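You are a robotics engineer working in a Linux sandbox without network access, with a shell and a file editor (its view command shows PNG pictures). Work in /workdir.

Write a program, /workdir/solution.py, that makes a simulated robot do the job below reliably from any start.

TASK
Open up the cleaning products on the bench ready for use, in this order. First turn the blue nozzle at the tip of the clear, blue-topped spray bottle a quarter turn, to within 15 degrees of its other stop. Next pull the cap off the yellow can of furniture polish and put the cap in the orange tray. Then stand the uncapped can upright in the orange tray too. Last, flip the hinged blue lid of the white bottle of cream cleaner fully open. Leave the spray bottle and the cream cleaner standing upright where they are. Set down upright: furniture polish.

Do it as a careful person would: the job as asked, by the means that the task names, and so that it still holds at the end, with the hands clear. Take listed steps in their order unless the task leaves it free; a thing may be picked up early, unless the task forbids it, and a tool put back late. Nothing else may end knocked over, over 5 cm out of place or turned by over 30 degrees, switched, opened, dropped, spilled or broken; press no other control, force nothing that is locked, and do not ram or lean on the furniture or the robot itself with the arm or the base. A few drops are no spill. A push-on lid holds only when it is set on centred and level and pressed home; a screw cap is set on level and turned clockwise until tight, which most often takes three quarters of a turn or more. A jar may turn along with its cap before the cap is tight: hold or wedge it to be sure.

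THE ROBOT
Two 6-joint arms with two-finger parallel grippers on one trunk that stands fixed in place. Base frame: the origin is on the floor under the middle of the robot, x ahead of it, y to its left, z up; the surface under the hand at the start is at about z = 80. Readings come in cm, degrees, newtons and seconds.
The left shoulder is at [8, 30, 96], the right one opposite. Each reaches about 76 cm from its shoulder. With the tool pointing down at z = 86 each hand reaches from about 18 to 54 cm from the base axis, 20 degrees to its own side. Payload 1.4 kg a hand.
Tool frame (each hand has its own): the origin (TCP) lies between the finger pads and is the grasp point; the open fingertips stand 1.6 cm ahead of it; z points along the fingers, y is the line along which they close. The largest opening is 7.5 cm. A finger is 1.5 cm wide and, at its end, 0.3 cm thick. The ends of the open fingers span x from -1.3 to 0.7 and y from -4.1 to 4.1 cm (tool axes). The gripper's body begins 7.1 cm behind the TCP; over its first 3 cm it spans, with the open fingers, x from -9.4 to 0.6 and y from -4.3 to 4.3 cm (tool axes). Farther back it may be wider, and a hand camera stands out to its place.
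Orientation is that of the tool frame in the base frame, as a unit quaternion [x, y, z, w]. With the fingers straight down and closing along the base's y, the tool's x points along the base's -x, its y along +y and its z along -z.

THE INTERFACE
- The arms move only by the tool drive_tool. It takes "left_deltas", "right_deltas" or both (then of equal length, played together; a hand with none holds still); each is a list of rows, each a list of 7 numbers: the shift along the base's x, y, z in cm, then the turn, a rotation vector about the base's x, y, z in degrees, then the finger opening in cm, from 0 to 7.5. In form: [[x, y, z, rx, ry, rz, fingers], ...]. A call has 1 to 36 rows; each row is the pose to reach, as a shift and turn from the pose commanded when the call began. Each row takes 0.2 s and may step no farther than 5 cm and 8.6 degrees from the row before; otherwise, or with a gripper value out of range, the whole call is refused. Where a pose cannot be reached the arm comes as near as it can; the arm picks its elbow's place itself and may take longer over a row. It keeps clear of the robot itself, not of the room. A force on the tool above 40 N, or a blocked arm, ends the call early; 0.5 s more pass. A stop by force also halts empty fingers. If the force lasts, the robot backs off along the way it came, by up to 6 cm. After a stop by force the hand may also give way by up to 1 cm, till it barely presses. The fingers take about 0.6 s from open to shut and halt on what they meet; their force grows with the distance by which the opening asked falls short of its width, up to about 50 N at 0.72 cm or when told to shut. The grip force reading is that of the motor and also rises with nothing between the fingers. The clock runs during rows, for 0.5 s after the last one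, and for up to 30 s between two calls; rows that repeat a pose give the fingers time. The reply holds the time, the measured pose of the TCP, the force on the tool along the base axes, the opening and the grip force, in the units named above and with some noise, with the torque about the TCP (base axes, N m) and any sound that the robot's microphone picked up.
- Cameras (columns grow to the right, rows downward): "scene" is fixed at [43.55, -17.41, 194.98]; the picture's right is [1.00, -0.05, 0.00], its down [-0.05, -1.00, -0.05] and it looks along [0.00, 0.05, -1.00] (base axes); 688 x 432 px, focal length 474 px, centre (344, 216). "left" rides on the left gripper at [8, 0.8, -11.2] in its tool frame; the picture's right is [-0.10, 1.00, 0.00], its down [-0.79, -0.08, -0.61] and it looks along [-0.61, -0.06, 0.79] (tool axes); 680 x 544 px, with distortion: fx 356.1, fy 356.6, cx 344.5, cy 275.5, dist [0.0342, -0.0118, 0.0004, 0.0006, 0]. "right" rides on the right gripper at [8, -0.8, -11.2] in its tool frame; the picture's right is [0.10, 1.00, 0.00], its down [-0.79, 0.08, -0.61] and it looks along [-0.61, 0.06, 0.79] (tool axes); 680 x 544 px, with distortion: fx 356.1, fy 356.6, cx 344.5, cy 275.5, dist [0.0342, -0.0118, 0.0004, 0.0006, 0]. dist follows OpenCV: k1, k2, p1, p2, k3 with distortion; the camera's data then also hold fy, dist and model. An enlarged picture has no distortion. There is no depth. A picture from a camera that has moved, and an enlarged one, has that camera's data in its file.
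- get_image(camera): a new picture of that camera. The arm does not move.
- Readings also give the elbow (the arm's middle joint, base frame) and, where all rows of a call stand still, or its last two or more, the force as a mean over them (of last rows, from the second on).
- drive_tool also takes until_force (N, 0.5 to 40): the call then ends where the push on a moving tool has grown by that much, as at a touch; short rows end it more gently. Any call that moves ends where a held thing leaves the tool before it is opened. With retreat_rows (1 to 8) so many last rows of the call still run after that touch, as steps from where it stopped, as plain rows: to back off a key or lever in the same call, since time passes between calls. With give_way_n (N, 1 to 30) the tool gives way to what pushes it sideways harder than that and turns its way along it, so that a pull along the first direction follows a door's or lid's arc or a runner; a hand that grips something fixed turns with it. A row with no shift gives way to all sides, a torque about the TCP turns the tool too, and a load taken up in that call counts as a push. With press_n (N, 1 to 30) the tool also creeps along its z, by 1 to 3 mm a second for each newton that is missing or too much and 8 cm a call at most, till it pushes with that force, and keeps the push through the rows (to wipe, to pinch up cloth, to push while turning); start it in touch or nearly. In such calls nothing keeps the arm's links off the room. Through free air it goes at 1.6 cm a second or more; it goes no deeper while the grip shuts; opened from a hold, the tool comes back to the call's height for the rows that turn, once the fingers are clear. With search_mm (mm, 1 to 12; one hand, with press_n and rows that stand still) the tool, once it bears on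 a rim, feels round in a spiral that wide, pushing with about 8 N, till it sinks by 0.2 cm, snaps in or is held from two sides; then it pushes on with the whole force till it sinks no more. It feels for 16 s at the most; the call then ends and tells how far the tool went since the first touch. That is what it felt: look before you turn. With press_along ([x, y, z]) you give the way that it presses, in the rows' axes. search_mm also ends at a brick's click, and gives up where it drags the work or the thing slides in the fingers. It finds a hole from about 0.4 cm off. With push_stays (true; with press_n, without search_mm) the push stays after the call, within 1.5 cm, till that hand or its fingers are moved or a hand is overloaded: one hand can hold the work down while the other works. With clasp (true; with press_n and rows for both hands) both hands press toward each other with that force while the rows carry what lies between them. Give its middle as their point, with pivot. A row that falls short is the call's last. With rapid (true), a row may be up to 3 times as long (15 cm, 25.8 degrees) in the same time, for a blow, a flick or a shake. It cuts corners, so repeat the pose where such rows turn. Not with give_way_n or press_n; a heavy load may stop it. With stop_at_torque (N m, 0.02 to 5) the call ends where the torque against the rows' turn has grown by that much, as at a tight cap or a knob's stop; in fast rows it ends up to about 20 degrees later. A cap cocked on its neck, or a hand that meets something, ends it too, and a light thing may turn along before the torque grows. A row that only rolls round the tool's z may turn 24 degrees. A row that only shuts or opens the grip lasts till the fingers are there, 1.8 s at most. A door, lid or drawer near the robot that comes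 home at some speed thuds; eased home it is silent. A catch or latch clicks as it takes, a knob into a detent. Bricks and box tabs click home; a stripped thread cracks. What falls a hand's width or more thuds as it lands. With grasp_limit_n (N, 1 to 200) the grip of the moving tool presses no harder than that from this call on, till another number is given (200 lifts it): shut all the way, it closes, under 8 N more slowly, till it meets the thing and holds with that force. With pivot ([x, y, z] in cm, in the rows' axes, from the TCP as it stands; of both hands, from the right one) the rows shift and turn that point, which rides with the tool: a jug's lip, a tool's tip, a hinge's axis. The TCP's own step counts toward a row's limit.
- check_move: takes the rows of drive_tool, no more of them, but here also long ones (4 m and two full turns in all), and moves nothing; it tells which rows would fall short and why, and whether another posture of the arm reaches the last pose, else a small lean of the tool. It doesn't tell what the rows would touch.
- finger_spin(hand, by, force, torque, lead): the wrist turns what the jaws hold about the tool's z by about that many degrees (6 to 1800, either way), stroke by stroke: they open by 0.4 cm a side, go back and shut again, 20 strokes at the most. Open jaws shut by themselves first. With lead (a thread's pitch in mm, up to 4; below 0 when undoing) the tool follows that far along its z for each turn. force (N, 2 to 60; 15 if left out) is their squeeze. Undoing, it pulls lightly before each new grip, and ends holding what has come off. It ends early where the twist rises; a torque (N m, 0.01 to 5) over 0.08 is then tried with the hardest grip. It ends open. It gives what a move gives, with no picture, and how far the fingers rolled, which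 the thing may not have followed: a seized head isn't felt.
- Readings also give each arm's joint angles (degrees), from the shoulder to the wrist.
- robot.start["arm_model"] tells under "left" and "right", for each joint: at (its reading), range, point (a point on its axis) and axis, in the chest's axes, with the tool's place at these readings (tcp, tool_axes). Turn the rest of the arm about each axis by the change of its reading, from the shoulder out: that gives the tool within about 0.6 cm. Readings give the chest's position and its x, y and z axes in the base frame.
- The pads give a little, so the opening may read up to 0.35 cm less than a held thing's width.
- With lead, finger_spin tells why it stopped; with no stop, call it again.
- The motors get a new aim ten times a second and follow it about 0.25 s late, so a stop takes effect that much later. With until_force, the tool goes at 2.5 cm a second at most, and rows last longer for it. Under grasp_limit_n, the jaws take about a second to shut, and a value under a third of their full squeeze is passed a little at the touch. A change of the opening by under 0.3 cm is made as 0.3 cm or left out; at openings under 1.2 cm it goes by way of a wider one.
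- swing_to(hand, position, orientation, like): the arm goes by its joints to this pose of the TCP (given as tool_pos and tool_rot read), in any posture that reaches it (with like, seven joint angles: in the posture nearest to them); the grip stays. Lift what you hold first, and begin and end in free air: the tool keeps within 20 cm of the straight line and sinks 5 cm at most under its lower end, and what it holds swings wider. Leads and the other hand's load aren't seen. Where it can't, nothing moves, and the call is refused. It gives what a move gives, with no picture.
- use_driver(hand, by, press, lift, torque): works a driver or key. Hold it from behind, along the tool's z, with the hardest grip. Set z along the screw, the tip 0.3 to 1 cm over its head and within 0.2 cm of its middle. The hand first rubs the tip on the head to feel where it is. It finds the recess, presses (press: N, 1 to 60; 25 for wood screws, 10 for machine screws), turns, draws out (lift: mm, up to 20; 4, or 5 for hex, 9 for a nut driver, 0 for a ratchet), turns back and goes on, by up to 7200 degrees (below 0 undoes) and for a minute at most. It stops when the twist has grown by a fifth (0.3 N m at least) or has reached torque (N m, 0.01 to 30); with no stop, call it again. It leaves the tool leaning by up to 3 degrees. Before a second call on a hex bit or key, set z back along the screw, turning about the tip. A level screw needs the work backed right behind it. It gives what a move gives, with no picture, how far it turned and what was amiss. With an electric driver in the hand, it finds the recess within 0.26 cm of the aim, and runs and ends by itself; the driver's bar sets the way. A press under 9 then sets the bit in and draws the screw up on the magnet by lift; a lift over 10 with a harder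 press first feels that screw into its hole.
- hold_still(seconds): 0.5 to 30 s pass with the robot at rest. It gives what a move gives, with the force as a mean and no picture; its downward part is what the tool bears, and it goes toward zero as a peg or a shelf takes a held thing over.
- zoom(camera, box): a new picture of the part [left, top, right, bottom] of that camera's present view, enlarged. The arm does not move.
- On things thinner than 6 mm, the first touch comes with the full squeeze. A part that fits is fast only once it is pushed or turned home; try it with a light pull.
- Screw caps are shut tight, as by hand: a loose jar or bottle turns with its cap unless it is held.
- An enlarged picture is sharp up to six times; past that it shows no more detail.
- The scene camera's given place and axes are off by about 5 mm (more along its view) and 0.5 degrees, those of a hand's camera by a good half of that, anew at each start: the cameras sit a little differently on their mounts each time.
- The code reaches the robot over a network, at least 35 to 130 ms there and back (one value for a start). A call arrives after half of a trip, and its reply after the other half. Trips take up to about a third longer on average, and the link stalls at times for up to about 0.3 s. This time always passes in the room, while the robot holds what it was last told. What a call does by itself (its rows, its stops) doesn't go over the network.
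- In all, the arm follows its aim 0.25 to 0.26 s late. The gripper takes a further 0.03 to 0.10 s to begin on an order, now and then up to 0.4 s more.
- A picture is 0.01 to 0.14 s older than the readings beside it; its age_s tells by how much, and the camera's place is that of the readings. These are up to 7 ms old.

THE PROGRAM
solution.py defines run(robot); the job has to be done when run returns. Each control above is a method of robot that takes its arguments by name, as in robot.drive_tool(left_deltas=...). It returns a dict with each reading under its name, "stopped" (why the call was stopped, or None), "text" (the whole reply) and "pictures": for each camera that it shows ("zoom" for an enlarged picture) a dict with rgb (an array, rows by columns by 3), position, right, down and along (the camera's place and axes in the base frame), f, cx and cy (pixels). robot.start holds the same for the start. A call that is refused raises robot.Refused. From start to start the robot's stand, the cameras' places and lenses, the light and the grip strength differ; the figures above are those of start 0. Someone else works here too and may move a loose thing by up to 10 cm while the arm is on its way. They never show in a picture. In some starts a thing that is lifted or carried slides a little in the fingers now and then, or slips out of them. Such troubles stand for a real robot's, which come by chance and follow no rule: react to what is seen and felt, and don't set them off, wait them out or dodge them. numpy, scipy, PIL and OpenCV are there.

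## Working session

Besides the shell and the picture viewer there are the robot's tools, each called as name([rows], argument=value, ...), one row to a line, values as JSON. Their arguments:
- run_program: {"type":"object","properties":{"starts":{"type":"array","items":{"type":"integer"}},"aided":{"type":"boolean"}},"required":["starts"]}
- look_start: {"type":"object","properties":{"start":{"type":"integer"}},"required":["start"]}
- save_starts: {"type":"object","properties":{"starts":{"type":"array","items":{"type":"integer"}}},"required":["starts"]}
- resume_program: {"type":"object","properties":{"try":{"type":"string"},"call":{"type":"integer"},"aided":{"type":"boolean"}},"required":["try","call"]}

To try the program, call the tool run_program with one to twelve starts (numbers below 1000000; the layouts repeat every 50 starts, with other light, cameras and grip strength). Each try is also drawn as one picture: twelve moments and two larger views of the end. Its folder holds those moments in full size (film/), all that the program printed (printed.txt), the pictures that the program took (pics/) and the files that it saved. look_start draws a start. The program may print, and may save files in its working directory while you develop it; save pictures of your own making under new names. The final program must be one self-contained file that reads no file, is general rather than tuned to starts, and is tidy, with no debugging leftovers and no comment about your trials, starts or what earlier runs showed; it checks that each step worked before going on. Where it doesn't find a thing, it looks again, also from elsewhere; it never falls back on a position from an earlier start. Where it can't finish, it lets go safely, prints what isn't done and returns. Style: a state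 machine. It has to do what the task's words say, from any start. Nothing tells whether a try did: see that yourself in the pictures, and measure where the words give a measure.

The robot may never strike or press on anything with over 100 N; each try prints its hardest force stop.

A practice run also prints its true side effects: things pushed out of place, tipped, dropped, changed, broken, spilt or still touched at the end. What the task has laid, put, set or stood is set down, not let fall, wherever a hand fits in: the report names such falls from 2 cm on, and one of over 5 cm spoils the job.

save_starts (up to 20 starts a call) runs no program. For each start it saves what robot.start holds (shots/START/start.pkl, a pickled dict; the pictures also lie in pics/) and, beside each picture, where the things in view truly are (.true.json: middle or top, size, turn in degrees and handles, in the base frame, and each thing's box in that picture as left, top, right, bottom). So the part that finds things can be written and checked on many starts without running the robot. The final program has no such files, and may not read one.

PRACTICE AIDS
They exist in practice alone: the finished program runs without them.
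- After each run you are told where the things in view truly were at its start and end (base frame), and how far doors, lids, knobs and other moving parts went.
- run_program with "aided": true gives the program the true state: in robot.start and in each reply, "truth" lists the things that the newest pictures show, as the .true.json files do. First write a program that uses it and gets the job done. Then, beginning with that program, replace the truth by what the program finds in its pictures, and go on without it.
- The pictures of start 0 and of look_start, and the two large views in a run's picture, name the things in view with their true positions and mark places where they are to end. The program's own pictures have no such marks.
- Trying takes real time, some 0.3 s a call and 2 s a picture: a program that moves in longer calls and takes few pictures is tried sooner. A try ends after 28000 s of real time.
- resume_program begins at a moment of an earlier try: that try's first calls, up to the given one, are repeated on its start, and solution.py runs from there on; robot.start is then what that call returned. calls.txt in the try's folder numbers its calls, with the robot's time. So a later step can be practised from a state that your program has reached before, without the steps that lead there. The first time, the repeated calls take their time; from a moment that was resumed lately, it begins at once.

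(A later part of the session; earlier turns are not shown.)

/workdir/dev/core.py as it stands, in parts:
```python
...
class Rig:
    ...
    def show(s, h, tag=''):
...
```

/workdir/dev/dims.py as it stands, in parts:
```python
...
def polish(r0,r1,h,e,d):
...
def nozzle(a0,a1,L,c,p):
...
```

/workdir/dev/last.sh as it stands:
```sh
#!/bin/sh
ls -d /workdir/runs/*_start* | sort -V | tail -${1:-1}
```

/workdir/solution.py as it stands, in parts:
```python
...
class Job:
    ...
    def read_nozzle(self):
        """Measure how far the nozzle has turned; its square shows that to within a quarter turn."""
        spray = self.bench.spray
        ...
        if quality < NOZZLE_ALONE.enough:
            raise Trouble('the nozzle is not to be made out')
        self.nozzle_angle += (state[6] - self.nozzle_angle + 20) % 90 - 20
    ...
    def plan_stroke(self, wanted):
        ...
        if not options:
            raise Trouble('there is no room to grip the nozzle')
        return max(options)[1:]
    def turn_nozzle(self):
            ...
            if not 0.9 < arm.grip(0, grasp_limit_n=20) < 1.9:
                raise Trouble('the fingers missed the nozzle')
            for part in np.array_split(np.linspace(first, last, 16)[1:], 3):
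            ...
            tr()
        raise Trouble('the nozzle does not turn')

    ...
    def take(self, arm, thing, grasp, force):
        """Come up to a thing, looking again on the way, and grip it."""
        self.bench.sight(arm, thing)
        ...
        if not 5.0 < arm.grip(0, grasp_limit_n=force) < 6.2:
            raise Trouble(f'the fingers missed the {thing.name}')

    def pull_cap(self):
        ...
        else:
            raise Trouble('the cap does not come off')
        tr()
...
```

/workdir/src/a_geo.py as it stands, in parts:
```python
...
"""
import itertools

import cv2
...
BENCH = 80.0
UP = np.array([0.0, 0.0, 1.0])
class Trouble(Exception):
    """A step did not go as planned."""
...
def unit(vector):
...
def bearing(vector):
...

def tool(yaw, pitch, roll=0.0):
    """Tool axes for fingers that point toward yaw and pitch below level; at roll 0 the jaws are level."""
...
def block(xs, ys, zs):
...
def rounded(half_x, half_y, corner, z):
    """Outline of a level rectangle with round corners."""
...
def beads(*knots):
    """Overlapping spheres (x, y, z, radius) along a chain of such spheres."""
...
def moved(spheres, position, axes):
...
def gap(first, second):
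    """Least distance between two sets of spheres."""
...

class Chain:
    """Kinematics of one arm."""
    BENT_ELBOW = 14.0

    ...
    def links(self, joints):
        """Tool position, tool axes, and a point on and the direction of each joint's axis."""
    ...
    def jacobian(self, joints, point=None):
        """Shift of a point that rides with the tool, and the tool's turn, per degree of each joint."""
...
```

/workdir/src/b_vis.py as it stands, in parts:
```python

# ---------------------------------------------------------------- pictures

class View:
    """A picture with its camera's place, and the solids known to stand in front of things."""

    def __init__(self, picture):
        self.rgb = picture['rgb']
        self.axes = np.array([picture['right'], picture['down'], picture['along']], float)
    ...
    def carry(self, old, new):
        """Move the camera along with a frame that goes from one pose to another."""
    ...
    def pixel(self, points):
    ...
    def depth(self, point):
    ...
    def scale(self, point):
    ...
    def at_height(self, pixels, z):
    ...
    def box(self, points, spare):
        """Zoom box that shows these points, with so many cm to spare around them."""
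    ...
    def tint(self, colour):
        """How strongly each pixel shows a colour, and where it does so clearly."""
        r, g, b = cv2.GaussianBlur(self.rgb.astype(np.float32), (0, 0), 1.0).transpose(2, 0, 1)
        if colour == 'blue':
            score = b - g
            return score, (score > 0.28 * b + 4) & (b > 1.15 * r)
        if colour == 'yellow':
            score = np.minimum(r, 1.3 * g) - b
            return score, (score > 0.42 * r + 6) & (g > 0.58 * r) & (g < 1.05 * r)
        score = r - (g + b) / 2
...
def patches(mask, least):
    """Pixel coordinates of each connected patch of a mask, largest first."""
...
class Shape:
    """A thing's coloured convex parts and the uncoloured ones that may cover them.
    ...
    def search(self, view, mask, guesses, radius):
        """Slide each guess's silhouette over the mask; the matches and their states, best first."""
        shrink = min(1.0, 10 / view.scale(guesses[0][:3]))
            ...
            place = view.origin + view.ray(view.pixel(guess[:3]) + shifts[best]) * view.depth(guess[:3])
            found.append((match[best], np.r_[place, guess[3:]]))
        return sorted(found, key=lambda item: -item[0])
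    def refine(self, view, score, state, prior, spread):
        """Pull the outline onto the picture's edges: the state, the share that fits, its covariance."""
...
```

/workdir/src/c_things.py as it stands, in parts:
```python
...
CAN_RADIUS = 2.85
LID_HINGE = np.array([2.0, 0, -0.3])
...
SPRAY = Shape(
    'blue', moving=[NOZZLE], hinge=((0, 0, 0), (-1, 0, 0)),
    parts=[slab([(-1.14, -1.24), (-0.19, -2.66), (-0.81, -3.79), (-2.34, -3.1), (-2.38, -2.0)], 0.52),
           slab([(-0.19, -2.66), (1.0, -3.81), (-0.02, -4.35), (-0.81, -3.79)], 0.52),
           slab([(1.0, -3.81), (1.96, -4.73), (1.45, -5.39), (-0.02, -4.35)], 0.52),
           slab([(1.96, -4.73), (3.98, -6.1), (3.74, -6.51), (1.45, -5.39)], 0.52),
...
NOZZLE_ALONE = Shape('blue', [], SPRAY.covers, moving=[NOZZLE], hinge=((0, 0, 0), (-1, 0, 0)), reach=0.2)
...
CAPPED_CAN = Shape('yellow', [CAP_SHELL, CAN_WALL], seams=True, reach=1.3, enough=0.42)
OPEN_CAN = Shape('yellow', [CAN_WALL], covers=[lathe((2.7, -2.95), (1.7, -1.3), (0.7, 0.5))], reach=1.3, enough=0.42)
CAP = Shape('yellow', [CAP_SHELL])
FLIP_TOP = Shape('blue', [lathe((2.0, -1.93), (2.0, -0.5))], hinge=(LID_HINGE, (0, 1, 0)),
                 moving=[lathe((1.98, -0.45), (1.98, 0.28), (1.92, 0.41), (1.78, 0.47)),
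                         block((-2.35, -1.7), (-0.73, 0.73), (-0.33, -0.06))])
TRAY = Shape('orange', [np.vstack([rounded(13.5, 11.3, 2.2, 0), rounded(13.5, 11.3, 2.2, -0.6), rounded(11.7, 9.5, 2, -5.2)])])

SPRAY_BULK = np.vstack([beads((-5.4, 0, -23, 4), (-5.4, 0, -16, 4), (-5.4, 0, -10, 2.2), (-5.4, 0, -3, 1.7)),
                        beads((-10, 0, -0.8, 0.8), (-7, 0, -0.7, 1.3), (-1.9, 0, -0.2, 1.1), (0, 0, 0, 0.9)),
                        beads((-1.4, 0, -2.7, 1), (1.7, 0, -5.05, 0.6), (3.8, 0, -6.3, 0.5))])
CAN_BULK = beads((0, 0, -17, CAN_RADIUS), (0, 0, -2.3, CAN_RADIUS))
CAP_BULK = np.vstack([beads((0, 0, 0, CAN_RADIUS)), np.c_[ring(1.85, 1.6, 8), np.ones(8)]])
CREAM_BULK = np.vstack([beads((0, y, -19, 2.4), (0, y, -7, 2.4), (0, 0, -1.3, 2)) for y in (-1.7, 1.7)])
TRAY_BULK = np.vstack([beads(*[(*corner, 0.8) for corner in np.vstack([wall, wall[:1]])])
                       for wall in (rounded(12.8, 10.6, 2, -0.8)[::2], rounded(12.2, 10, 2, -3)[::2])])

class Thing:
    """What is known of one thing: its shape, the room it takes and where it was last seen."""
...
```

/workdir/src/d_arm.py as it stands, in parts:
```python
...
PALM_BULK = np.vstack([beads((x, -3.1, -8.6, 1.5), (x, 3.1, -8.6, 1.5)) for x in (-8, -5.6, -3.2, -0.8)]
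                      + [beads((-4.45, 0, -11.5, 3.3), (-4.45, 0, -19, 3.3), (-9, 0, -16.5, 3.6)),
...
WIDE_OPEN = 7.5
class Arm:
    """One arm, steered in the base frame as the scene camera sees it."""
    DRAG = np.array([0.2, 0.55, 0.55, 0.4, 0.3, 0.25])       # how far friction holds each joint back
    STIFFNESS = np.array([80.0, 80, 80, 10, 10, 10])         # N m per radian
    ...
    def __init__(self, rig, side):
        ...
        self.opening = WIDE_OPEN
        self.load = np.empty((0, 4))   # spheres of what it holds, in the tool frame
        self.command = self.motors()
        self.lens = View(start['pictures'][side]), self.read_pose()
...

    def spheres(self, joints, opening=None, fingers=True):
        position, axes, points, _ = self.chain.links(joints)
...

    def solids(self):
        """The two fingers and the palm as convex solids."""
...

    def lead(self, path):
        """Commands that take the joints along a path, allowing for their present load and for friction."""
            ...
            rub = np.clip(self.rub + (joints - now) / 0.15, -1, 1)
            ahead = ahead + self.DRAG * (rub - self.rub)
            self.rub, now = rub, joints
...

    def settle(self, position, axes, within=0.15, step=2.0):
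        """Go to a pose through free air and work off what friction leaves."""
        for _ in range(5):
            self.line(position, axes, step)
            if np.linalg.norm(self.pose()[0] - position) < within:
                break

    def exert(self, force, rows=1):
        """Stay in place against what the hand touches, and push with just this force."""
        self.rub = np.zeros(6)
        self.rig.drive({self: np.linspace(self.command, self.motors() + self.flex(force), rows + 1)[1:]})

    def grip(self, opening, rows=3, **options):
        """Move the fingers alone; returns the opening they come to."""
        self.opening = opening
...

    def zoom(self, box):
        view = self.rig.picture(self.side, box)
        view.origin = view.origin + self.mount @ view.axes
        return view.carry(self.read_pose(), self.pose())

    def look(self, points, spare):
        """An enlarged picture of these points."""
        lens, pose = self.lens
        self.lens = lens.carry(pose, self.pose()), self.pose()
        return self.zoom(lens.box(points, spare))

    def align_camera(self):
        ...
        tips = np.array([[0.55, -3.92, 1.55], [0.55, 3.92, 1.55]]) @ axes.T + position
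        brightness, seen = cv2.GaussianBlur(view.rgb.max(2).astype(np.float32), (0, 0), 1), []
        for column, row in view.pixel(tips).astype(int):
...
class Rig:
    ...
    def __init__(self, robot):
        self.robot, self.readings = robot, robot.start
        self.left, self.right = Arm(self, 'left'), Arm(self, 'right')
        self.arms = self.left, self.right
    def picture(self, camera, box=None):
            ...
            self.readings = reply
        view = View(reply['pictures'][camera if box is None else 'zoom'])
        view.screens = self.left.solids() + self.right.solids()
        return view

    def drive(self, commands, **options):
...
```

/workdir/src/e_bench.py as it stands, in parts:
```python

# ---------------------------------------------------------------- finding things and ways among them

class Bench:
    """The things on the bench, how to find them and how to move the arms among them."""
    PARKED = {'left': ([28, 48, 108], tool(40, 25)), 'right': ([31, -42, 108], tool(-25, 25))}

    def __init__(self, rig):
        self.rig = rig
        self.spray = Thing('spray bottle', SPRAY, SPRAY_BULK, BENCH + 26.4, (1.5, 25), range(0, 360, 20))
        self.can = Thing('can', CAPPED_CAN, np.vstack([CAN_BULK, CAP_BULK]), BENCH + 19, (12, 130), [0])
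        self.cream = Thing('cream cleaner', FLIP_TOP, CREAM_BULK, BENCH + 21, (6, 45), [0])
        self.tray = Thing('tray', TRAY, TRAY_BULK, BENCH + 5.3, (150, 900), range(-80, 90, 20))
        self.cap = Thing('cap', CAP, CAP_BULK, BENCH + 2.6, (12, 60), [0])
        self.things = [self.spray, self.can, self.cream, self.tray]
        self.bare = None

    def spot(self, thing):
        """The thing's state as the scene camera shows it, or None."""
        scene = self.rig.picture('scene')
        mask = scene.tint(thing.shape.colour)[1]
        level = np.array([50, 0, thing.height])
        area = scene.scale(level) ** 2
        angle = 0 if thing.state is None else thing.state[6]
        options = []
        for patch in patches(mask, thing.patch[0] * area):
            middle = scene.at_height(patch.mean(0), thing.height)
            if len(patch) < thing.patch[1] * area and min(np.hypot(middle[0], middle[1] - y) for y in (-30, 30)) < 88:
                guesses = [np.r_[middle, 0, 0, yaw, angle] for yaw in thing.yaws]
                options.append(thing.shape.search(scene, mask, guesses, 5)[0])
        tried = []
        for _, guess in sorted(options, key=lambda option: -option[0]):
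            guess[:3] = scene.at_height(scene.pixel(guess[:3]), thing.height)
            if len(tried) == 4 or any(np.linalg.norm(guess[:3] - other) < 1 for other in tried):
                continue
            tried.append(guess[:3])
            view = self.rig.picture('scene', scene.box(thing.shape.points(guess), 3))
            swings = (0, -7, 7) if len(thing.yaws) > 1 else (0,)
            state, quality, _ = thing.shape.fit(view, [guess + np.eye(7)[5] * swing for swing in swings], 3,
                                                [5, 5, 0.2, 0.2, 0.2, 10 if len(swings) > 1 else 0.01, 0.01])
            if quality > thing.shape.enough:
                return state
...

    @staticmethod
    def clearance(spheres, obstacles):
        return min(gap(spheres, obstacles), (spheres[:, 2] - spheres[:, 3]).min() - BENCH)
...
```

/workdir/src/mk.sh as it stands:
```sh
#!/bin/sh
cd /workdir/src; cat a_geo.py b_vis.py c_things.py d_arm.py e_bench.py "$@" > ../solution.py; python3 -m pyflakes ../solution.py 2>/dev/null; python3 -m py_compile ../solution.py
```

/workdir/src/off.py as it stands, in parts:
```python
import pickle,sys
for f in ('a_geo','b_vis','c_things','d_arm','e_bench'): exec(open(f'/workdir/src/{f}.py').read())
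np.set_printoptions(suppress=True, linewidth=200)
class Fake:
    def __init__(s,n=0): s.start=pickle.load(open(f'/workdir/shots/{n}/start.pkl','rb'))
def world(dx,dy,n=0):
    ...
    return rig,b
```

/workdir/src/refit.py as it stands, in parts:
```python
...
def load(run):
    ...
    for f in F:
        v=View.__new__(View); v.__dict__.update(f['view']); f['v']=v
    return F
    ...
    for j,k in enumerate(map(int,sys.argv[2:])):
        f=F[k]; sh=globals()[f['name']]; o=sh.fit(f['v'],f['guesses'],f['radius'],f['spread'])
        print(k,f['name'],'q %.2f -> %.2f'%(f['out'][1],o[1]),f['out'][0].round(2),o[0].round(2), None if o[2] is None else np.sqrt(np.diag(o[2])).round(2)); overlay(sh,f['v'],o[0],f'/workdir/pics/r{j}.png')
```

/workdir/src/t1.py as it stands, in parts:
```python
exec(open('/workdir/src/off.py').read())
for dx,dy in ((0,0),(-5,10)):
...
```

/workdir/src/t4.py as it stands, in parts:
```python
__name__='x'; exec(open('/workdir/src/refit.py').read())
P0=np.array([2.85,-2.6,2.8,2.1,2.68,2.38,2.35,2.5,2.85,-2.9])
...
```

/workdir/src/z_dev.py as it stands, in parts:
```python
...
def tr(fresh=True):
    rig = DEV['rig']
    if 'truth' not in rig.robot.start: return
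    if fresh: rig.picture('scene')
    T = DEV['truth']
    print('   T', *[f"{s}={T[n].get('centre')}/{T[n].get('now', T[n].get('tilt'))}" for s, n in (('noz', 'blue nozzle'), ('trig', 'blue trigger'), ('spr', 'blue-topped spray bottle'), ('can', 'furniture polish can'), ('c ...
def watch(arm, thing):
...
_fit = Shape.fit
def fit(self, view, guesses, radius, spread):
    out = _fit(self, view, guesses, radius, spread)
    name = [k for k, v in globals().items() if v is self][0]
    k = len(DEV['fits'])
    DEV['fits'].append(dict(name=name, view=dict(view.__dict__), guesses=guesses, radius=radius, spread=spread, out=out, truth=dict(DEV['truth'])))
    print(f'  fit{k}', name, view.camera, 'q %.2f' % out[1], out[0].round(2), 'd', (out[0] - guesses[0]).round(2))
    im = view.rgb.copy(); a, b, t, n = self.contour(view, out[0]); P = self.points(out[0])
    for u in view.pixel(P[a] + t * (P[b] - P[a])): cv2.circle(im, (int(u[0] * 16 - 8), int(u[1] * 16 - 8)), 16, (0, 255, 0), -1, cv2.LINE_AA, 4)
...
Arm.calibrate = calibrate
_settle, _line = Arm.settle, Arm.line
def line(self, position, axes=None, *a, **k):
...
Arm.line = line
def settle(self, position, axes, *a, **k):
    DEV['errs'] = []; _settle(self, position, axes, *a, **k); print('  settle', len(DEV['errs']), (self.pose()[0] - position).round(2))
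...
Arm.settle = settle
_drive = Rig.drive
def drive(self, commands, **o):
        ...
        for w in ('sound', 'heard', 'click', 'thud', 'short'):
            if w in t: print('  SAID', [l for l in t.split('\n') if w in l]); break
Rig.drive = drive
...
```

```bash
cd /workdir; for r in $(dev/last.sh 2); do echo == $r; grep -v "^     cal\|  fit" $r/out.txt | cut -c1-190; done
```

```text
== /workdir/runs/025_start1
A rms [0.32 0.25 0.26 0.24 0.22] max [0.45 0.43 0.46 0.47 0.32] best-so-far mean [0.31 0.19 0.14 0.11 0.1 ] axes [0.07 0.08 0.22]
B rms [0.31 0.17 0.24 0.16 0.28] max [0.64 0.29 0.57 0.3  0.49] best-so-far mean [0.28 0.14 0.1  0.08 0.08] axes [0.07 0.04 0.22]
C rms [0.36 0.2  0.23 0.25 0.18] max [0.61 0.26 0.36 0.4  0.29] best-so-far mean [0.33 0.18 0.16 0.16 0.14] axes [0.1  0.06 0.19]
D rms [0.32 0.23 0.15 0.11 0.11] max [0.43 0.52 0.23 0.19 0.2 ] best-so-far mean [0.3  0.16 0.12 0.09 0.07] axes [0.08 0.04 0.09]
E rms [0.27 0.28 0.22 0.18 0.16] max [0.51 0.47 0.38 0.31 0.26] best-so-far mean [0.25 0.19 0.17 0.14 0.11] axes [0.1  0.05 0.15]
F rms [0.33 0.21 0.14 0.16 0.2 ] max [0.5  0.43 0.26 0.35 0.4 ] best-so-far mean [0.31 0.17 0.1  0.09 0.08] axes [0.07 0.06 0.14]
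== /workdir/runs/025_start4
A rms [0.42 0.22 0.17 0.22 0.32] max [0.67 0.34 0.31 0.38 0.76] best-so-far mean [0.39 0.2  0.11 0.11 0.1 ] axes [0.07 0.07 0.23]
B rms [0.41 0.23 0.25 0.21 0.14] max [0.63 0.36 0.53 0.36 0.23] best-so-far mean [0.38 0.18 0.12 0.1  0.09] axes [0.06 0.05 0.19]
C rms [0.43 0.22 0.22 0.24 0.22] max [0.71 0.42 0.4  0.42 0.39] best-so-far mean [0.41 0.17 0.16 0.1  0.09] axes [0.12 0.05 0.19]
D rms [0.42 0.16 0.15 0.12 0.08] max [0.66 0.26 0.25 0.17 0.1 ] best-so-far mean [0.4  0.14 0.11 0.09 0.07] axes [0.05 0.04 0.1 ]
E rms [0.36 0.19 0.18 0.23 0.14] max [0.55 0.38 0.31 0.57 0.21] best-so-far mean [0.33 0.16 0.12 0.1  0.08] axes [0.09 0.05 0.16]
F rms [0.34 0.25 0.26 0.19 0.23] max [0.49 0.51 0.65 0.27 0.55] best-so-far mean [0.32 0.21 0.15 0.11 0.08] axes [0.06 0.08 0.21]
```

```bash
cd /workdir/src; cat > t5.py <<'E'
exec(open('/workdir/src/off.py').read())
import json, glob
rows=[]; tiles=[]
for n in range(50):
    st=pickle.load(open(f'/workdir/shots/{n}/start.pkl','rb')); v=View(st['pictures']['scene'])
    T={t['name']:t for t in json.load(open(glob.glob(f'/workdir/shots/{n}/pics/*scene*.true.json')[0]))['things']}
    out=[]
    for name,col,dz in (('cream cleaner flip lid','blue',.47),('lid','yellow',2.6)):
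        if name not in T: out.append('  none'); continue
        b=T[name]['box']; u=np.array([(b[0]+b[2])/2,(b[1]+b[3])/2]); s=v.scale(np.array(T[name]['centre']))
        m=v.tint(col)[1]; P=[p for p in patches(m,3) if np.linalg.norm(p.mean(0)-u)<5*s]
        x,y=u.astype(int); c=v.rgb[max(y-3,0):y+4,max(x-3,0):x+4].reshape(-1,3).mean(0).round()
        out.append(f'{[round(len(p)/s**2,1) for p in P]} {c}')
        if col=='blue': 
            t=np.pad(v.rgb,((40,40),(40,40),(0,0)))[y+16:y+64,x+16:x+64]; tiles.append(cv2.resize(t,(144,144),interpolation=cv2.INTER_NEAREST))
    print(n,*out)
while len(tiles)%13: tiles.append(tiles[0]*0)
cv2.imwrite('/workdir/pics/s.png',np.vstack([np.hstack(tiles[i:i+13]) for i in range(0,len(tiles),13)])[...,::-1])
E
python3 t5.py | sed 's/np.float64//g' | paste - - | cut -c1-190
```

```text
0 [(9.2)] [ 64.  86. 136.] [(24.7)] [217. 185.  94.]	1 [(12.7)] [ 43.  70. 123.] [(27.8)] [188. 165.  66.]
2 [(3.4)] [ 80.  96. 134.] [(22.1)] [229. 202.  97.]	3 [(11.2)] [ 46.  76. 132.] [(27.3)] [242. 221. 153.]
4 [(10.8)] [ 38.  63. 108.] [(28.1)] [189. 166.  76.]	5 [(9.1)] [ 87. 112. 167.] [(32.0)] [220. 206. 137.]
6 [(11.3)] [ 52.  82. 145.] [(22.2)] [216. 189.  83.]	7 [(1.0)] [ 89.  98. 122.] [(21.4)] [229. 204. 123.]
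8 [(10.8)] [ 44.  73. 131.] [(28.6)] [201. 175.  72.]	9 [(12.5)] [ 50.  76. 135.] [(30.7)] [209. 191. 123.]
10 [(12.4)] [ 45.  80. 148.] [(32.0)] [208. 189.  66.]	11 [(10.6)] [ 40.  70. 128.] [(33.8)] [191. 173.  77.]
12 [(0.9)] [ 72.  84. 113.] [(22.9)] [230. 200.  91.]	13 [(12.2)] [ 49.  83. 153.] [(32.2)] [217. 189.  70.]
14 [(13.5)] [ 37.  68. 135.] [(17.8)] [180. 172. 102.]	15 [(11.3)] [ 40.  70. 130.] [(36.5)] [190. 171.  63.]
16 [(11.5)] [ 37.  66. 123.] [(35.1)] [187. 165.  67.]	17 [(4.7), (0.2)] [52. 60. 87.] [(39.9)] [242. 200. 135.]
18 [(12.6)] [ 44.  70. 126.] [(26.0)] [186. 172. 112.]	19 [(5.5)] [129. 150. 201.] [(33.1)] [221. 198. 103.]
20 [(10.8)] [ 53.  83. 144.] [(22.7)] [212. 188.  83.]	21 [(11.8)] [ 49.  74. 126.] [(33.0)] [213. 191. 118.]
22 [] [ 84.  93. 115.] [(31.6)] [217. 190.  94.]	23 [(9.9)] [ 49.  77. 128.] [(33.8)] [240. 204. 114.]
24 [(12.2)] [ 55.  86. 147.] [(32.0)] [220. 195.  61.]	25 [(10.8)] [ 47.  72. 122.] [(36.1)] [200. 168.  57.]
26 [(11.7)] [ 40.  75. 133.] [(35.4), (0.3)] [192. 176.  54.]	27 [(4.8)] [111. 129. 172.] [(36.3)] [234. 194.  58.]
28 [(11.4)] [ 42.  71. 131.] [(28.5)] [181. 160.  59.]	29 [(11.5)] [ 49.  80. 140.] [(22.4)] [251. 240. 172.]
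30 [(11.4)] [ 45.  71. 128.] [(27.0)] [194. 168.  69.]	31 [(11.8)] [ 58.  92. 160.] [(19.5)] [245. 219. 112.]
32 [(11.0)] [ 45.  72. 129.] [(26.9)] [201. 174.  75.]	33 [(8.2)] [ 46.  67. 112.] [(29.4)] [194. 173.  65.]
34 [(2.3)] [ 61.  74. 103.] [(25.1)] [188. 168.  79.]	35 [(11.4)] [ 41.  70. 127.] [(29.2)] [183. 162.  60.]
36 [(10.3)] [ 45.  69. 122.] [(23.4)] [196. 171.  75.]	37 [(4.2)] [46. 61. 94.] [(22.0)] [186. 166.  73.]
38 [(12.2)] [ 44.  74. 134.] [(40.1)] [204. 172.  53.]	39 [(9.5)] [ 39.  61. 108.] [(25.0)] [178. 160.  67.]
40 [(11.6)] [ 61.  88. 146.] [(27.1)] [220. 187.  64.]	41 [(8.7)] [ 58.  77. 123.] [(33.9)] [237. 213. 148.]
42 [(11.7)] [ 42.  69. 121.] [(40.7)] [213. 176.  53.]	43 [(10.1)] [ 57.  76. 120.] [(27.4)] [207. 169.  62.]
44 [(6.7)] [ 72.  86. 124.] [(28.0)] [180. 159.  85.]	45 [(10.0)] [ 40.  64. 112.] [(38.4)] [190. 168.  66.]
46 [(9.5)] [ 57.  81. 136.] [(29.7)] [219. 188.  74.]	47 [(6.6)] [100. 121. 166.] [(30.1)] [217. 200. 124.]
48 [(2.0)] [120. 135. 165.] [(34.7)] [188. 168.  76.]	49 [(4.6)] [104. 119. 153.] [(33.9)] [208. 183. 105.]
```

View /workdir/pics/s.png

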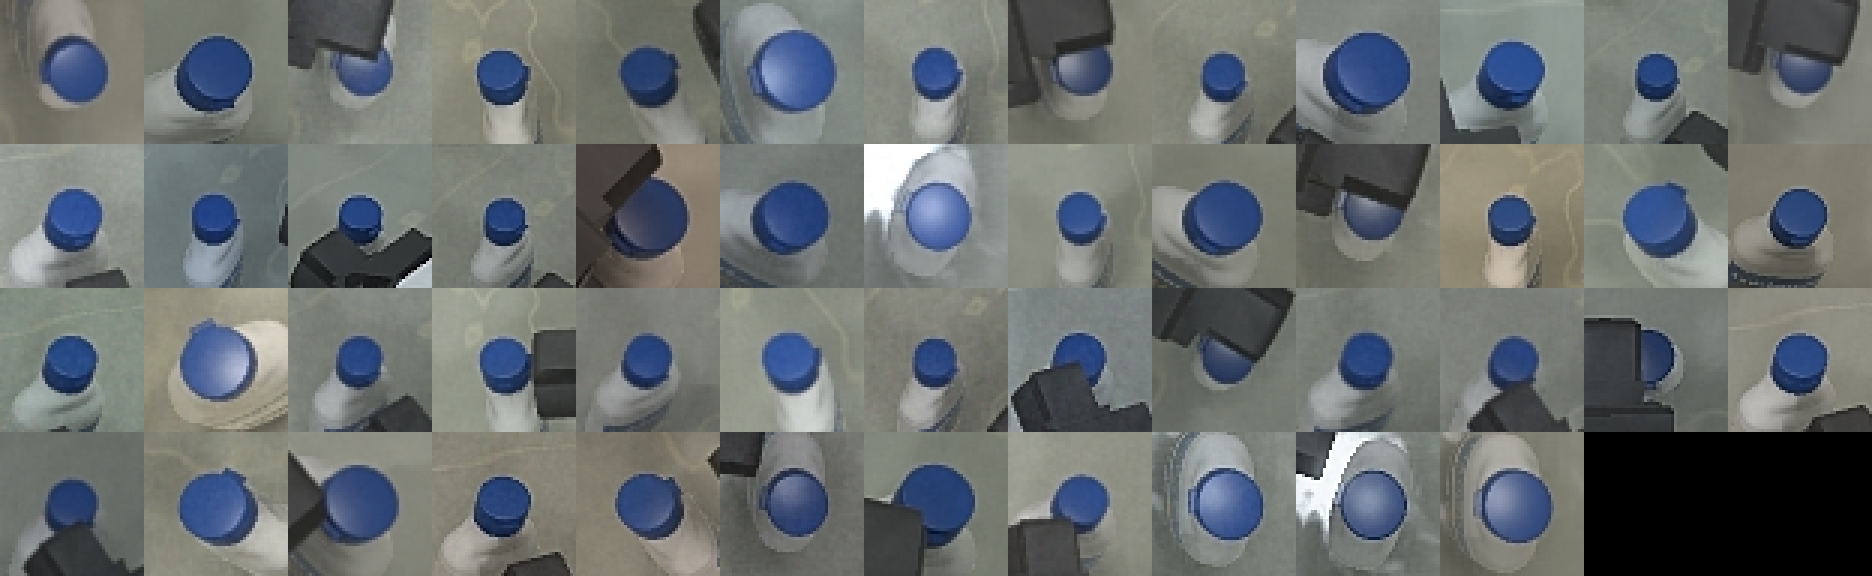

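```bash
cd /workdir/src; mkdir -p old1; cp *.py old1/; python3 - <<'E'
def sub(f, a, b, n=1):
    s=open(f).read(); assert a in s, (f, a); open(f,'w').write(s.replace(a,b,n))

sub('a_geo.py', "import itertools\n", "import collections\nimport enum\nimport itertools\n")
sub('a_geo.py', "BENT_ELBOW = 14.0", "BENT_ELBOW = 22.0")
sub('a_geo.py', '''def tool(yaw''', '''def tilt(start, end):
    """Rotation vector of the least turn from one direction to another."""
    across = np.cross(start, end)
    size = np.linalg.norm(across)
    return across / max(size, 1e-9) * np.degrees(np.arctan2(size, np.dot(start, end)))


def tool(yaw''')
sub('a_geo.py', '''class Chain:''', '''def choose(options, rate, plenty):
    """Of (bonus, option) pairs, the option with the best sum of bonus and rate; None if no rate is over 1."""
    top, choice = -np.inf, None
    for bonus, option in sorted(options, key=lambda pair: -pair[0]):
        if bonus + plenty <= top:
            break
        value = min(plenty, rate(option))
        if value > 1 and bonus + value > top:
            top, choice = bonus + value, option
    return choice


class Chain:''')

sub('b_vis.py', '''class View:''', '''def colour_gains(rgb):
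    """Factors that take out a camera's colour cast, given that most of the room is grey."""
    pixels = rgb.reshape(-1, 3).astype(np.float32)
    grey = np.median(pixels[np.ptp(pixels, axis=1) < 0.45 * pixels.max(1)], axis=0)
    return grey.mean() / grey


class View:''')
sub('b_vis.py', '''    def __init__(self, picture):
        self.rgb = picture['rgb']''', '''    def __init__(self, picture, gains=1.0):
        self.rgb = cv2.GaussianBlur(picture['rgb'].astype(np.float32) * gains, (0, 0), 1.0)''')
sub('b_vis.py', "r, g, b = cv2.GaussianBlur(self.rgb.astype(np.float32), (0, 0), 1.0).transpose(2, 0, 1)", "r, g, b = self.rgb.transpose(2, 0, 1)")
sub('b_vis.py', "(score > 0.28 * b + 4) & (b > 1.15 * r)", "(score > 0.16 * b + 4) & (b > 1.15 * r)")
sub('b_vis.py', "(score > 0.42 * r + 6) & (g > 0.58 * r) & (g < 1.05 * r)", "(score > 0.36 * r + 6) & (g > 0.58 * r) & (g < 1.05 * r)")
sub('b_vis.py', '''"""Slide each guess's silhouette over the mask; the matches and their states, best first."""''', '''"""Slide each guess's silhouette over the mask; the match, the state there and the guess, best first."""''')
sub('b_vis.py', "found.append((match[best], np.r_[place, guess[3:]]))", "found.append((match[best], np.r_[place, guess[3:]], guess))")
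s=open('b_vis.py').read(); a=s.index("    def fit(self, view")
open('b_vis.py','w').write(s[:a]+'''    def fit(self, view, guesses, radius, spread, prior=None):
        """The best fit that grows out of these guesses; spread is the doubt about the prior, else about each guess."""
        score, mask = view.tint(self.colour)
        starts = [(state, guess if prior is None else prior) for _, state, guess in self.search(view, mask, guesses, radius)[:4]]
        starts += [] if prior is None else [(prior, prior)]
        return max((self.refine(view, score, *start, spread) for start in starts), key=lambda fit: fit[1])
''')

s=open('c_things.py').read(); a=s.index("class Thing:")
s=s[:a].replace("rounded(11.7, 9.5, 2, -5.2)])])", "rounded(11.7, 9.5, 2, -5.2)])],\n             reach=1.2)")
open('c_things.py','w').write(s+'''def standing(height, yaws=(0,), angles=(0,)):
    return [np.array([0, 0, BENCH + height, 0, 0, yaw, angle], float) for yaw in yaws for angle in angles]


def lying(headings):
    return [np.r_[0, 0, BENCH + CAN_RADIUS, tilt(UP, turn([0, 0, heading])[:, 0]), 0] for heading in headings]


class Thing:
    """What is known of one thing: its shape, the room it takes and where it was last seen."""

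    def __init__(self, name, shape, bulk, patch, stances, play=(0, 0, 0, 0)):
        self.name, self.shape, self.bulk = name, shape, bulk
        self.patch = patch                       # least and greatest area of its colour in a picture, in cm2
        self.stances = stances                   # states worth trying when looking for it, a standing one first
        self.play = np.maximum(play, 0.01)       # how far its four angles may be from the nearest of those
        self.height = stances[0][2] - BENCH      # of its origin, when it stands
        self.state = self.anchor = None

    @property
    def place(self):
        return self.state[:3].copy()

    @property
    def axes(self):
        return Shape.axes(self.state)

    @property
    def lean(self):
        return np.linalg.norm(self.state[3:5])

    def spheres(self):
        return moved(self.bulk, self.place, self.axes)

    def guesses(self, view, pixel):
        """A state for each stance, with the middle of its colour at this pixel."""
        middles = [self.shape.points(stance).mean(0) for stance in self.stances]
        return [stance + np.r_[view.at_height(pixel, middle[2]) - middle, np.zeros(4)]
                for stance, middle in zip(self.stances, middles)]

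    def put(self, state, doubt=0.3):
        """Take it to stand on the bench here; sightings from now on calibrate the arms against that."""
        self.state = np.r_[state[:2], BENCH + self.height, 0, 0, state[5:]]
        self.anchor = (*self.state[:6], doubt, doubt, 0.25, 0.3, 0.3, 5 * doubt)
''')

f='d_arm.py'
sub(f, "DRAG = np.array([0.2, 0.55, 0.55, 0.4, 0.3, 0.25])       # how far friction holds each joint back", "DRAG = np.array([0.16, 0.45, 0.42, 0.34, 0.24, 0.2])     # how far friction holds each joint back\n    NIMBLE = np.array([0.3, 0.1, 0.15, 1, 1, 0.01])          # each joint's part in a small correction")
sub(f, "        self.load = np.empty((0, 4))   # spheres of what it holds, in the tool frame\n", "        self.held = None               # the thing it carries\n        self.hold = None               # that thing's origin and axes, in the tool frame\n")
s=open(f).read(); a=s.index("    def spheres(self, joints"); b=s.index("    def solids")
s=s[:a]+'''    def spheres(self, joints, opening=None):
        """The room that the arm takes: as it is, or else empty and with this opening."""
        position, axes, points, _ = self.chain.links(joints)
        finger = FINGER_BULK + [0, (self.reading('gripper_width') if opening is None else opening) / 2, 0, 0]
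        load = [moved(self.held.bulk, *self.hold)] if self.held and opening is None else []
        hand = np.vstack([PALM_BULK, finger, finger * [1, -1, 1, 1]] + load)
        return np.vstack([moved(hand, position, axes), beads(*np.c_[points[2:5], [4, 3.6, 3.6]])])

    def grips(self):
        """Whether the jaws are shut on something as wide as the can."""
        return self.opening == 0 and 4.6 < self.reading('gripper_width') < 6.4

    def note_hold(self, thing):
        position, axes = self.pose()
        self.hold = axes.T @ (thing.place - position), axes.T @ thing.axes

    def carried(self):
        """The state of what the hand carries."""
        position, axes = self.pose()
        return np.r_[position + axes @ self.hold[0], tilt(UP, axes @ self.hold[1][:, 2]), 0]

'''+s[b:]
s=s.replace("    def lead(self, path):","    def lead(self, path, allowance=1.0):").replace("ahead = ahead + self.DRAG * (rub - self.rub)","ahead = ahead + allowance * self.DRAG * (rub - self.rub)")
a=s.index("    def settle("); b=s.index("    def exert")
s=s[:a]+'''    def settle(self, position, axes, within=0.15, step=2.0):
        """Go to a pose through free air and work off what friction leaves, mostly with the wrist."""
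        self.line(position, axes, step)
        for _ in range(5):
            joints, miss = self.joints(), position - self.pose()[0]
            if np.linalg.norm(miss) < within:
                return
            slope = self.chain.jacobian(joints)[:3] * self.NIMBLE
            nudge = self.NIMBLE * (slope.T @ np.linalg.solve(slope @ slope.T + 4e-4 * np.eye(3), miss))
            self.rig.drive({self: self.lead([joints + nudge], allowance=0.6)})
        if np.linalg.norm(position - self.pose()[0]) > within + 0.6:
            raise Trouble(f'the {self.side} hand does not get to its place')

'''+s[b:]
s=s.replace("    def zoom(self, box):\n","    def zoom(self, box=(0, 0, 680, 544)):\n").replace("view = self.rig.picture(self.side, box)\n","view = self.rig.picture(self.side, list(box))\n        view.screens = self.rig.left.solids() + self.rig.right.solids()\n")
s=s.replace("brightness, seen = cv2.GaussianBlur(view.rgb.max(2).astype(np.float32), (0, 0), 1), []","brightness, seen = view.rgb.max(2), []")
s=s.replace('''        view = View(reply['pictures'][camera if box is None else 'zoom'])
        view.screens = self.left.solids() + self.right.solids()
        return view
''','''        return View(reply['pictures'][camera if box is None else 'zoom'], self.gains[camera])

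    def overhead(self, box=None):
        return self.picture('scene', box)
''')
s=s.replace("        self.left, self.right = Arm(","        self.gains = {camera: colour_gains(picture['rgb']) for camera, picture in robot.start['pictures'].items()}\n        self.left, self.right = Arm(")
open(f,'w').write(s)

s=open('e_bench.py').read(); a=s.index("    @staticmethod\n    def clearance")
open('e_bench.py','w').write('''
# ---------------------------------------------------------------- finding things and ways among them

class Bench:
    """The things on the bench, how to find them and how to move the arms among them."""
    PARKED = {'left': ([28, 48, 108], tool(40, 25)), 'right': ([31, -42, 108], tool(-25, 25))}
    LOOKOUTS = {'left': ([33, 24, 113], tool(-10, 62)), 'right': ([33, -22, 113], tool(10, 62))}

    def __init__(self, rig):
        self.rig = rig
        self.spray = Thing('spray bottle', SPRAY, SPRAY_BULK, (1, 30), standing(26.4, range(0, 360, 10)), (0, 0, 10, 0))
        self.can = Thing('can', CAPPED_CAN, np.vstack([CAN_BULK, CAP_BULK]), (8, 140), standing(19))
        self.cream = Thing('cream cleaner', FLIP_TOP, CREAM_BULK, (3, 50),
                           standing(21, range(-75, 76, 15), (0, 50, 100, 150)), (0, 0, 15, 25))
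        self.tray = Thing('tray', TRAY, TRAY_BULK, (120, 900), standing(5.3, range(-80, 91, 10)), (0, 0, 10, 0))
        self.cap = Thing('cap', CAP, CAP_BULK, (8, 60), standing(2.6) + lying(range(0, 180, 15)), (8, 8, 0, 0))
        self.things = [self.spray, self.can, self.cream, self.tray]
        self.loose = []       # things that may stand or lie anywhere
        self.floor = None     # spots in the tray, in its own frame, with the bare room around each

    def part_can(self):
        """From now on the can and its cap are two things."""
        can = self.can
        can.shape, can.bulk, can.anchor = OPEN_CAN, CAN_BULK, None
        can.patch, can.stances, can.play = (2, 140), can.stances + lying(range(0, 360, 10)), self.cap.play
        self.things.append(self.cap)
        self.loose = [can, self.cap]

    def spot(self, thing, whole, zoom, doubt):
        """The thing's state as a camera shows it, or None; doubt is that about the camera's aim."""
        shape, options = thing.shape, []
        mask = whole.tint(shape.colour)[1]
        for patch in patches(mask, 12):
            guesses = thing.guesses(whole, patch.mean(0))
            middle = shape.points(guesses[0]).mean(0)
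            near = min(np.linalg.norm(middle - arm.chain.points[1]) for arm in self.rig.arms) < 86
            if near and whole.depth(middle) > 10 and thing.patch[0] < len(patch) / whole.scale(middle) ** 2 < thing.patch[1]:
                options.append((shape.search(whole, mask, guesses, 5)[0][0], guesses))
        for _, guesses in sorted(options, key=lambda option: -option[0])[:4]:
            view = zoom(whole.box(np.vstack([shape.points(guess) for guess in guesses]), 2.5))
            state, quality, _ = shape.fit(view, guesses, 6, np.r_[6, 6, doubt, thing.play + [doubt, doubt, 0, 0]])
            if quality > shape.enough:
                return state
        return None

    def find(self, things):
        """Look for things from above, and for any that do not show there with each hand's camera."""
        missing = list(things)
        for arm in (None, None, self.rig.left, self.rig.right):
            if not missing:
                break
            if arm:
                self.travel(arm, arm.solve(*self.LOOKOUTS[arm.side])[0])
            zoom, doubt = (arm.zoom, 2.5) if arm else (self.rig.overhead, 0.3)
            whole = zoom()
            for thing in list(missing):
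                state = self.spot(thing, whole, zoom, doubt)
                if state is None:
                    continue
                missing.remove(thing)
                if thing in self.loose:
                    thing.state = state
                else:
                    thing.put(state, doubt)
                if thing is self.tray and self.floor is None:
                    self.map_tray(zoom(whole.box(TRAY.points(state), 1)), state)
            if arm:
                self.park(arm)
        return missing

    def confirm(self, *things):
        """Make sure from above, as far as the arms let it be seen, that nobody has moved these things."""
        whole = self.rig.overhead()
        for thing in things:
            state = self.spot(thing, whole, self.rig.overhead, 0.3) if thing.anchor else None
            if state is not None and np.linalg.norm(state[:2] - thing.anchor[:2]) > 1 + 2 * thing.anchor[6]:
                thing.put(state)
                raise Trouble(f'the {thing.name} has been moved')

    def map_tray(self, view, state):
        """Find the bare part of the tray's floor; what lies in the tray shows by its pattern."""
        grid = block(np.arange(-11.5, 11.6, 0.25), np.arange(-9.25, 9.3, 0.25), [-4.9]).reshape(93, 75, 3)
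        pixels = view.pixel(grid @ Shape.axes(state).T + state[:3]).astype(np.float32) - 0.5
        floor = cv2.remap(view.rgb, pixels[..., 0], pixels[..., 1], cv2.INTER_LINEAR, borderMode=cv2.BORDER_REFLECT)
        green = floor[..., 1]
        pattern = cv2.blur(np.abs(green - cv2.GaussianBlur(green, (0, 0), 2)), (5, 5)) / np.median(floor[..., 0])
        covered = cv2.morphologyEx((pattern > 0.02).astype(np.uint8), cv2.MORPH_OPEN, np.ones((13, 13)),
                                   borderType=cv2.BORDER_CONSTANT, borderValue=0)
        bare = np.ones(green.shape, np.uint8)
        for patch in patches(covered, 300):
            cv2.fillConvexPoly(bare, cv2.convexHull(patch.astype(np.int32)), 0)
        room = cv2.distanceTransform(np.pad(bare, 1), cv2.DIST_L2, 5)[1:-1, 1:-1] / 4
        self.floor = np.c_[grid[2::4, 1::4].reshape(-1, 3), room[2::4, 1::4].ravel()]

    def tray_spots(self):
        return moved(self.floor, self.tray.place, self.tray.axes)

    def bench_spots(self):
        """Spots of the bench between the things that stand on it."""
        corners = np.array([thing.place for thing in (self.spray, self.cream, self.tray) if thing.state is not None])
        middles = np.vstack([np.linspace(a, b, 15) for a, b in itertools.product(corners, corners)])
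        spots = np.unique(np.round(np.vstack([middles - [x, 0, 0] for x in (0, 4, 8)]) / 2) * 2, axis=0)
        return np.c_[spots[:, :2], np.full((len(spots), 2), [BENCH, np.inf])]

    def in_tray(self, thing):
        if thing.state is None or self.tray.state is None:
            return False
        offset = (thing.spheres()[:, :3].mean(0) - self.tray.place) @ self.tray.axes
        return abs(offset[0]) < 11 and abs(offset[1]) < 9

    def sight(self, arm, thing, slack=3.0, twist=4.0, angles=None):
        """Measure a thing with an arm's camera.

        It is expected within about slack cm and twist degrees of its state; angles are guesses
        at its moving part's angle, if that is unknown.
        """
        expected = thing.state * [1, 1, 1, 0, 0, 1, 1] if thing.anchor else thing.state
        sightline = thing.place - arm.camera().origin
        tries = itertools.product((0, -0.08, 0.08) if slack > 2 else [0], (0, -1.5, 1.5) if twist > 2 else [0], angles or [expected[6]])
        guesses = [np.r_[expected[:6] + np.r_[sightline * stretch, unit(sightline) * twist * roll], angle] for stretch, roll, angle in tries]
        view = arm.look(np.vstack([thing.shape.points(guess) for guess in guesses[:len(angles or [0])]]), 1 + slack)
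        spread = [slack, slack, slack, twist, twist, max(twist, 2.5), 60 if angles else 0.01]
        state, quality, covariance = thing.shape.fit(view, guesses, 1.5 + slack, spread, expected)
        if quality < thing.shape.enough or np.linalg.norm(state[:3] - thing.place) > 1 + 1.4 * slack:
            raise Trouble(f'the {thing.name} is not where it was')
        if thing is not self.spray:
            state[5], covariance[5, 5] = expected[5], 90 ** 2
        thing.state = arm.calibrate(thing, state, covariance) if thing.anchor else state
        if thing is not self.spray:
            thing.state[5] = expected[5]

    def resight(self, arm, thing, angles=None):
        """Measure again what this arm has just seen."""
        self.sight(arm, thing, 0.5, 1.2, angles)

    def obstacles(self, arm, but=()):
        """Spheres of the things and of the other arm."""
        carried = [other.held for other in self.rig.arms]
        return np.vstack([thing.spheres() for thing in self.things if thing.state is not None and thing not in (*but, *carried)]
                         + [other.spheres(other.joints()) for other in self.rig.arms if other not in (arm, *but)])

    @staticmethod
    def rate(arm, poses, obstacles, opening):
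        """How good a run of poses is: the least of its clearance in cm and of its weighted other margins."""
        worst, joints = np.inf, None
        for pose in poses:
            joints, margin = arm.solve(*pose, joints)
            if margin < 3:
                return -np.inf
            spheres = arm.spheres(joints, opening)
            worst = min(worst, margin / 3, gap(spheres, obstacles), 4 * ((spheres[:, 2] - spheres[:, 3]).min() - BENCH))
        return worst

'''+s[a:])
sub('d_arm.py', '''    def look(self, points, spare):
        """An enlarged picture of these points."""
        lens, pose = self.lens
        self.lens = lens.carry(pose, self.pose()), self.pose()
        return self.zoom(lens.box(points, spare))
''', '''    def camera(self):
        """The hand camera's present place, as a view."""
        lens, pose = self.lens
        self.lens = lens.carry(pose, self.pose()), self.pose()
        return lens

    def look(self, points, spare):
        """An enlarged picture of these points."""
        return self.zoom(self.camera().box(points, spare))
''')
E
cat > f_job.py <<'E'

# ---------------------------------------------------------------- the work on each thing

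class Nozzle:
    """Turns the spray bottle's nozzle with the right hand, while the left camera watches it."""
    AIM, ENOUGH = 87.0, 80.0

    def __init__(self, bench):
        self.bench, self.spray = bench, bench.spray
        self.arm, self.watcher = bench.rig.right, bench.rig.left
        self.angle = 0.0

    def done(self):
        return self.angle > self.ENOUGH

    def pose(self, pitch, skew, back=0.5, out=0.0):
        """The hand across the nozzle, so far back along the fingers and so far out beyond the tip."""
        axes = turn([0, 0, self.spray.state[5] - 90]) @ turn([0, pitch, 0]) @ tool(skew, 0, -90)
        return self.spray.place + (0.45 + out) * self.spray.axes[:, 0] - back * axes[:, 2], axes

    def watch(self):
        """Bring the left camera in front of the nozzle."""
        spray, obstacles = self.spray, self.bench.obstacles(self.watcher)

        def pose(aside, distance, pan):
            heading = spray.state[5] + aside
            axes = tool(heading + 180 + pan, 25)
            return spray.place + turn([0, 0, heading]) @ [distance, 0, 1] - axes @ [8, 0, -11.2], axes

        options = [(-abs(aside - 12) / 15 - abs(pan) / 30, pose(aside, distance, pan))
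                   for aside, distance, pan in itertools.product(range(-18, 43, 10), (30, 26, 34), (0, 15, -15, 25))]
        choice = choose(options, lambda option: self.bench.rate(self.watcher, [option], obstacles, WIDE_OPEN), 4)
        if choice is None:
            raise Trouble('there is no place to watch the nozzle from')
        self.bench.travel(self.watcher, self.watcher.solve(*choice)[0])

    def read(self):
        """Measure how far the nozzle has turned; its square shows that to within a quarter turn."""
        spray = self.spray
        self.bench.sight(self.watcher, spray)
        view = self.watcher.look(spray.place[None], 1.5)
        score = view.tint('blue')[0]
        guesses = [np.r_[spray.state[:6], angle] for angle in range(0, 90, 15)]
        state, quality, _ = max((NOZZLE_ALONE.refine(view, score, guess, guess, [0.2, 0.2, 0.2, 0.1, 0.1, 0.5, 20])
                                 for guess in guesses), key=lambda fit: fit[1])
        if quality < NOZZLE_ALONE.enough:
            raise Trouble('the nozzle is not to be made out')
        self.angle += (state[6] - self.angle + 20) % 90 - 20
        spray.state[6] = self.angle

    def plan(self):
        """The hand's skew and its first and last pitch for the next stroke."""
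        rest = self.AIM - self.angle
        obstacles = self.bench.obstacles(self.arm, but=[self.spray])
        pitches, options = np.arange(-18, 55, 4), []
        for skew in (15, 22, 8):
            rates = [self.bench.rate(self.arm, [self.pose(pitch, skew, back, out) for back, out in ((0.5, 0), (1.5, 2), (8, 2))], obstacles, 3)
                     for pitch in pitches]
            for low, high in itertools.combinations(range(len(pitches)), 2):
                stroke, worst = min(rest if rest < 52 else 46, pitches[high] - pitches[low]), min(rates[low:high + 1])
                if worst > 1.2:
                    merit = stroke / 6 + min(worst, 4) - abs(skew - 15) / 20 - abs(pitches[high] - stroke / 2 - 18) / 40
                    options.append((merit, skew, pitches[high], pitches[high] - stroke))
        if not options:
            raise Trouble('there is no room to grip the nozzle')
        return max(options)[1:]

    def stroke(self):
        bench, arm, spray = self.bench, self.arm, self.spray
        skew, first, last = self.plan()
        arm.grip(3.0, rows=1)
        bench.travel(arm, arm.solve(*self.pose((first + last) / 2, skew, 11, 1))[0])
        bench.confirm(*bench.things)
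        bench.sight(arm, spray)
        for back in (8, 3.8):
            arm.settle(*self.pose(first, skew, back), within=0.3)
            bench.resight(arm, spray)
        arm.settle(*self.pose(first, skew), step=1)
        if not 0.9 < arm.grip(0, grasp_limit_n=20) < 1.9:
            raise Trouble('the fingers missed the nozzle')
        for part in np.array_split(np.linspace(first, last, 16)[1:], 3):
            arm.follow([self.pose(pitch, skew) for pitch in part])
        arm.grip(3.0, rows=5)
        for back in (1.5, 9):
            arm.line(*self.pose(last, skew, back, 2), step=1)
        spray.put(np.r_[spray.state[:6], self.angle + first - last], doubt=1.5)

    def turn(self):
        self.watch()
        self.bench.confirm(*self.bench.things)
        self.read()
        for _ in range(6):
            self.stroke() if not self.done() else None
            self.read()
            if self.done():
                return
        raise Trouble('the nozzle does not turn')


class Polish:
    """Uncaps the can with both hands, and carries the cap and the can to the tray."""
    BODY, TOP = -7.8, 1.0      # where the can and its cap are gripped, from the cap's middle
    HOVER = 7.2                # how high a load is carried over the tray's floor

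    def __init__(self, bench):
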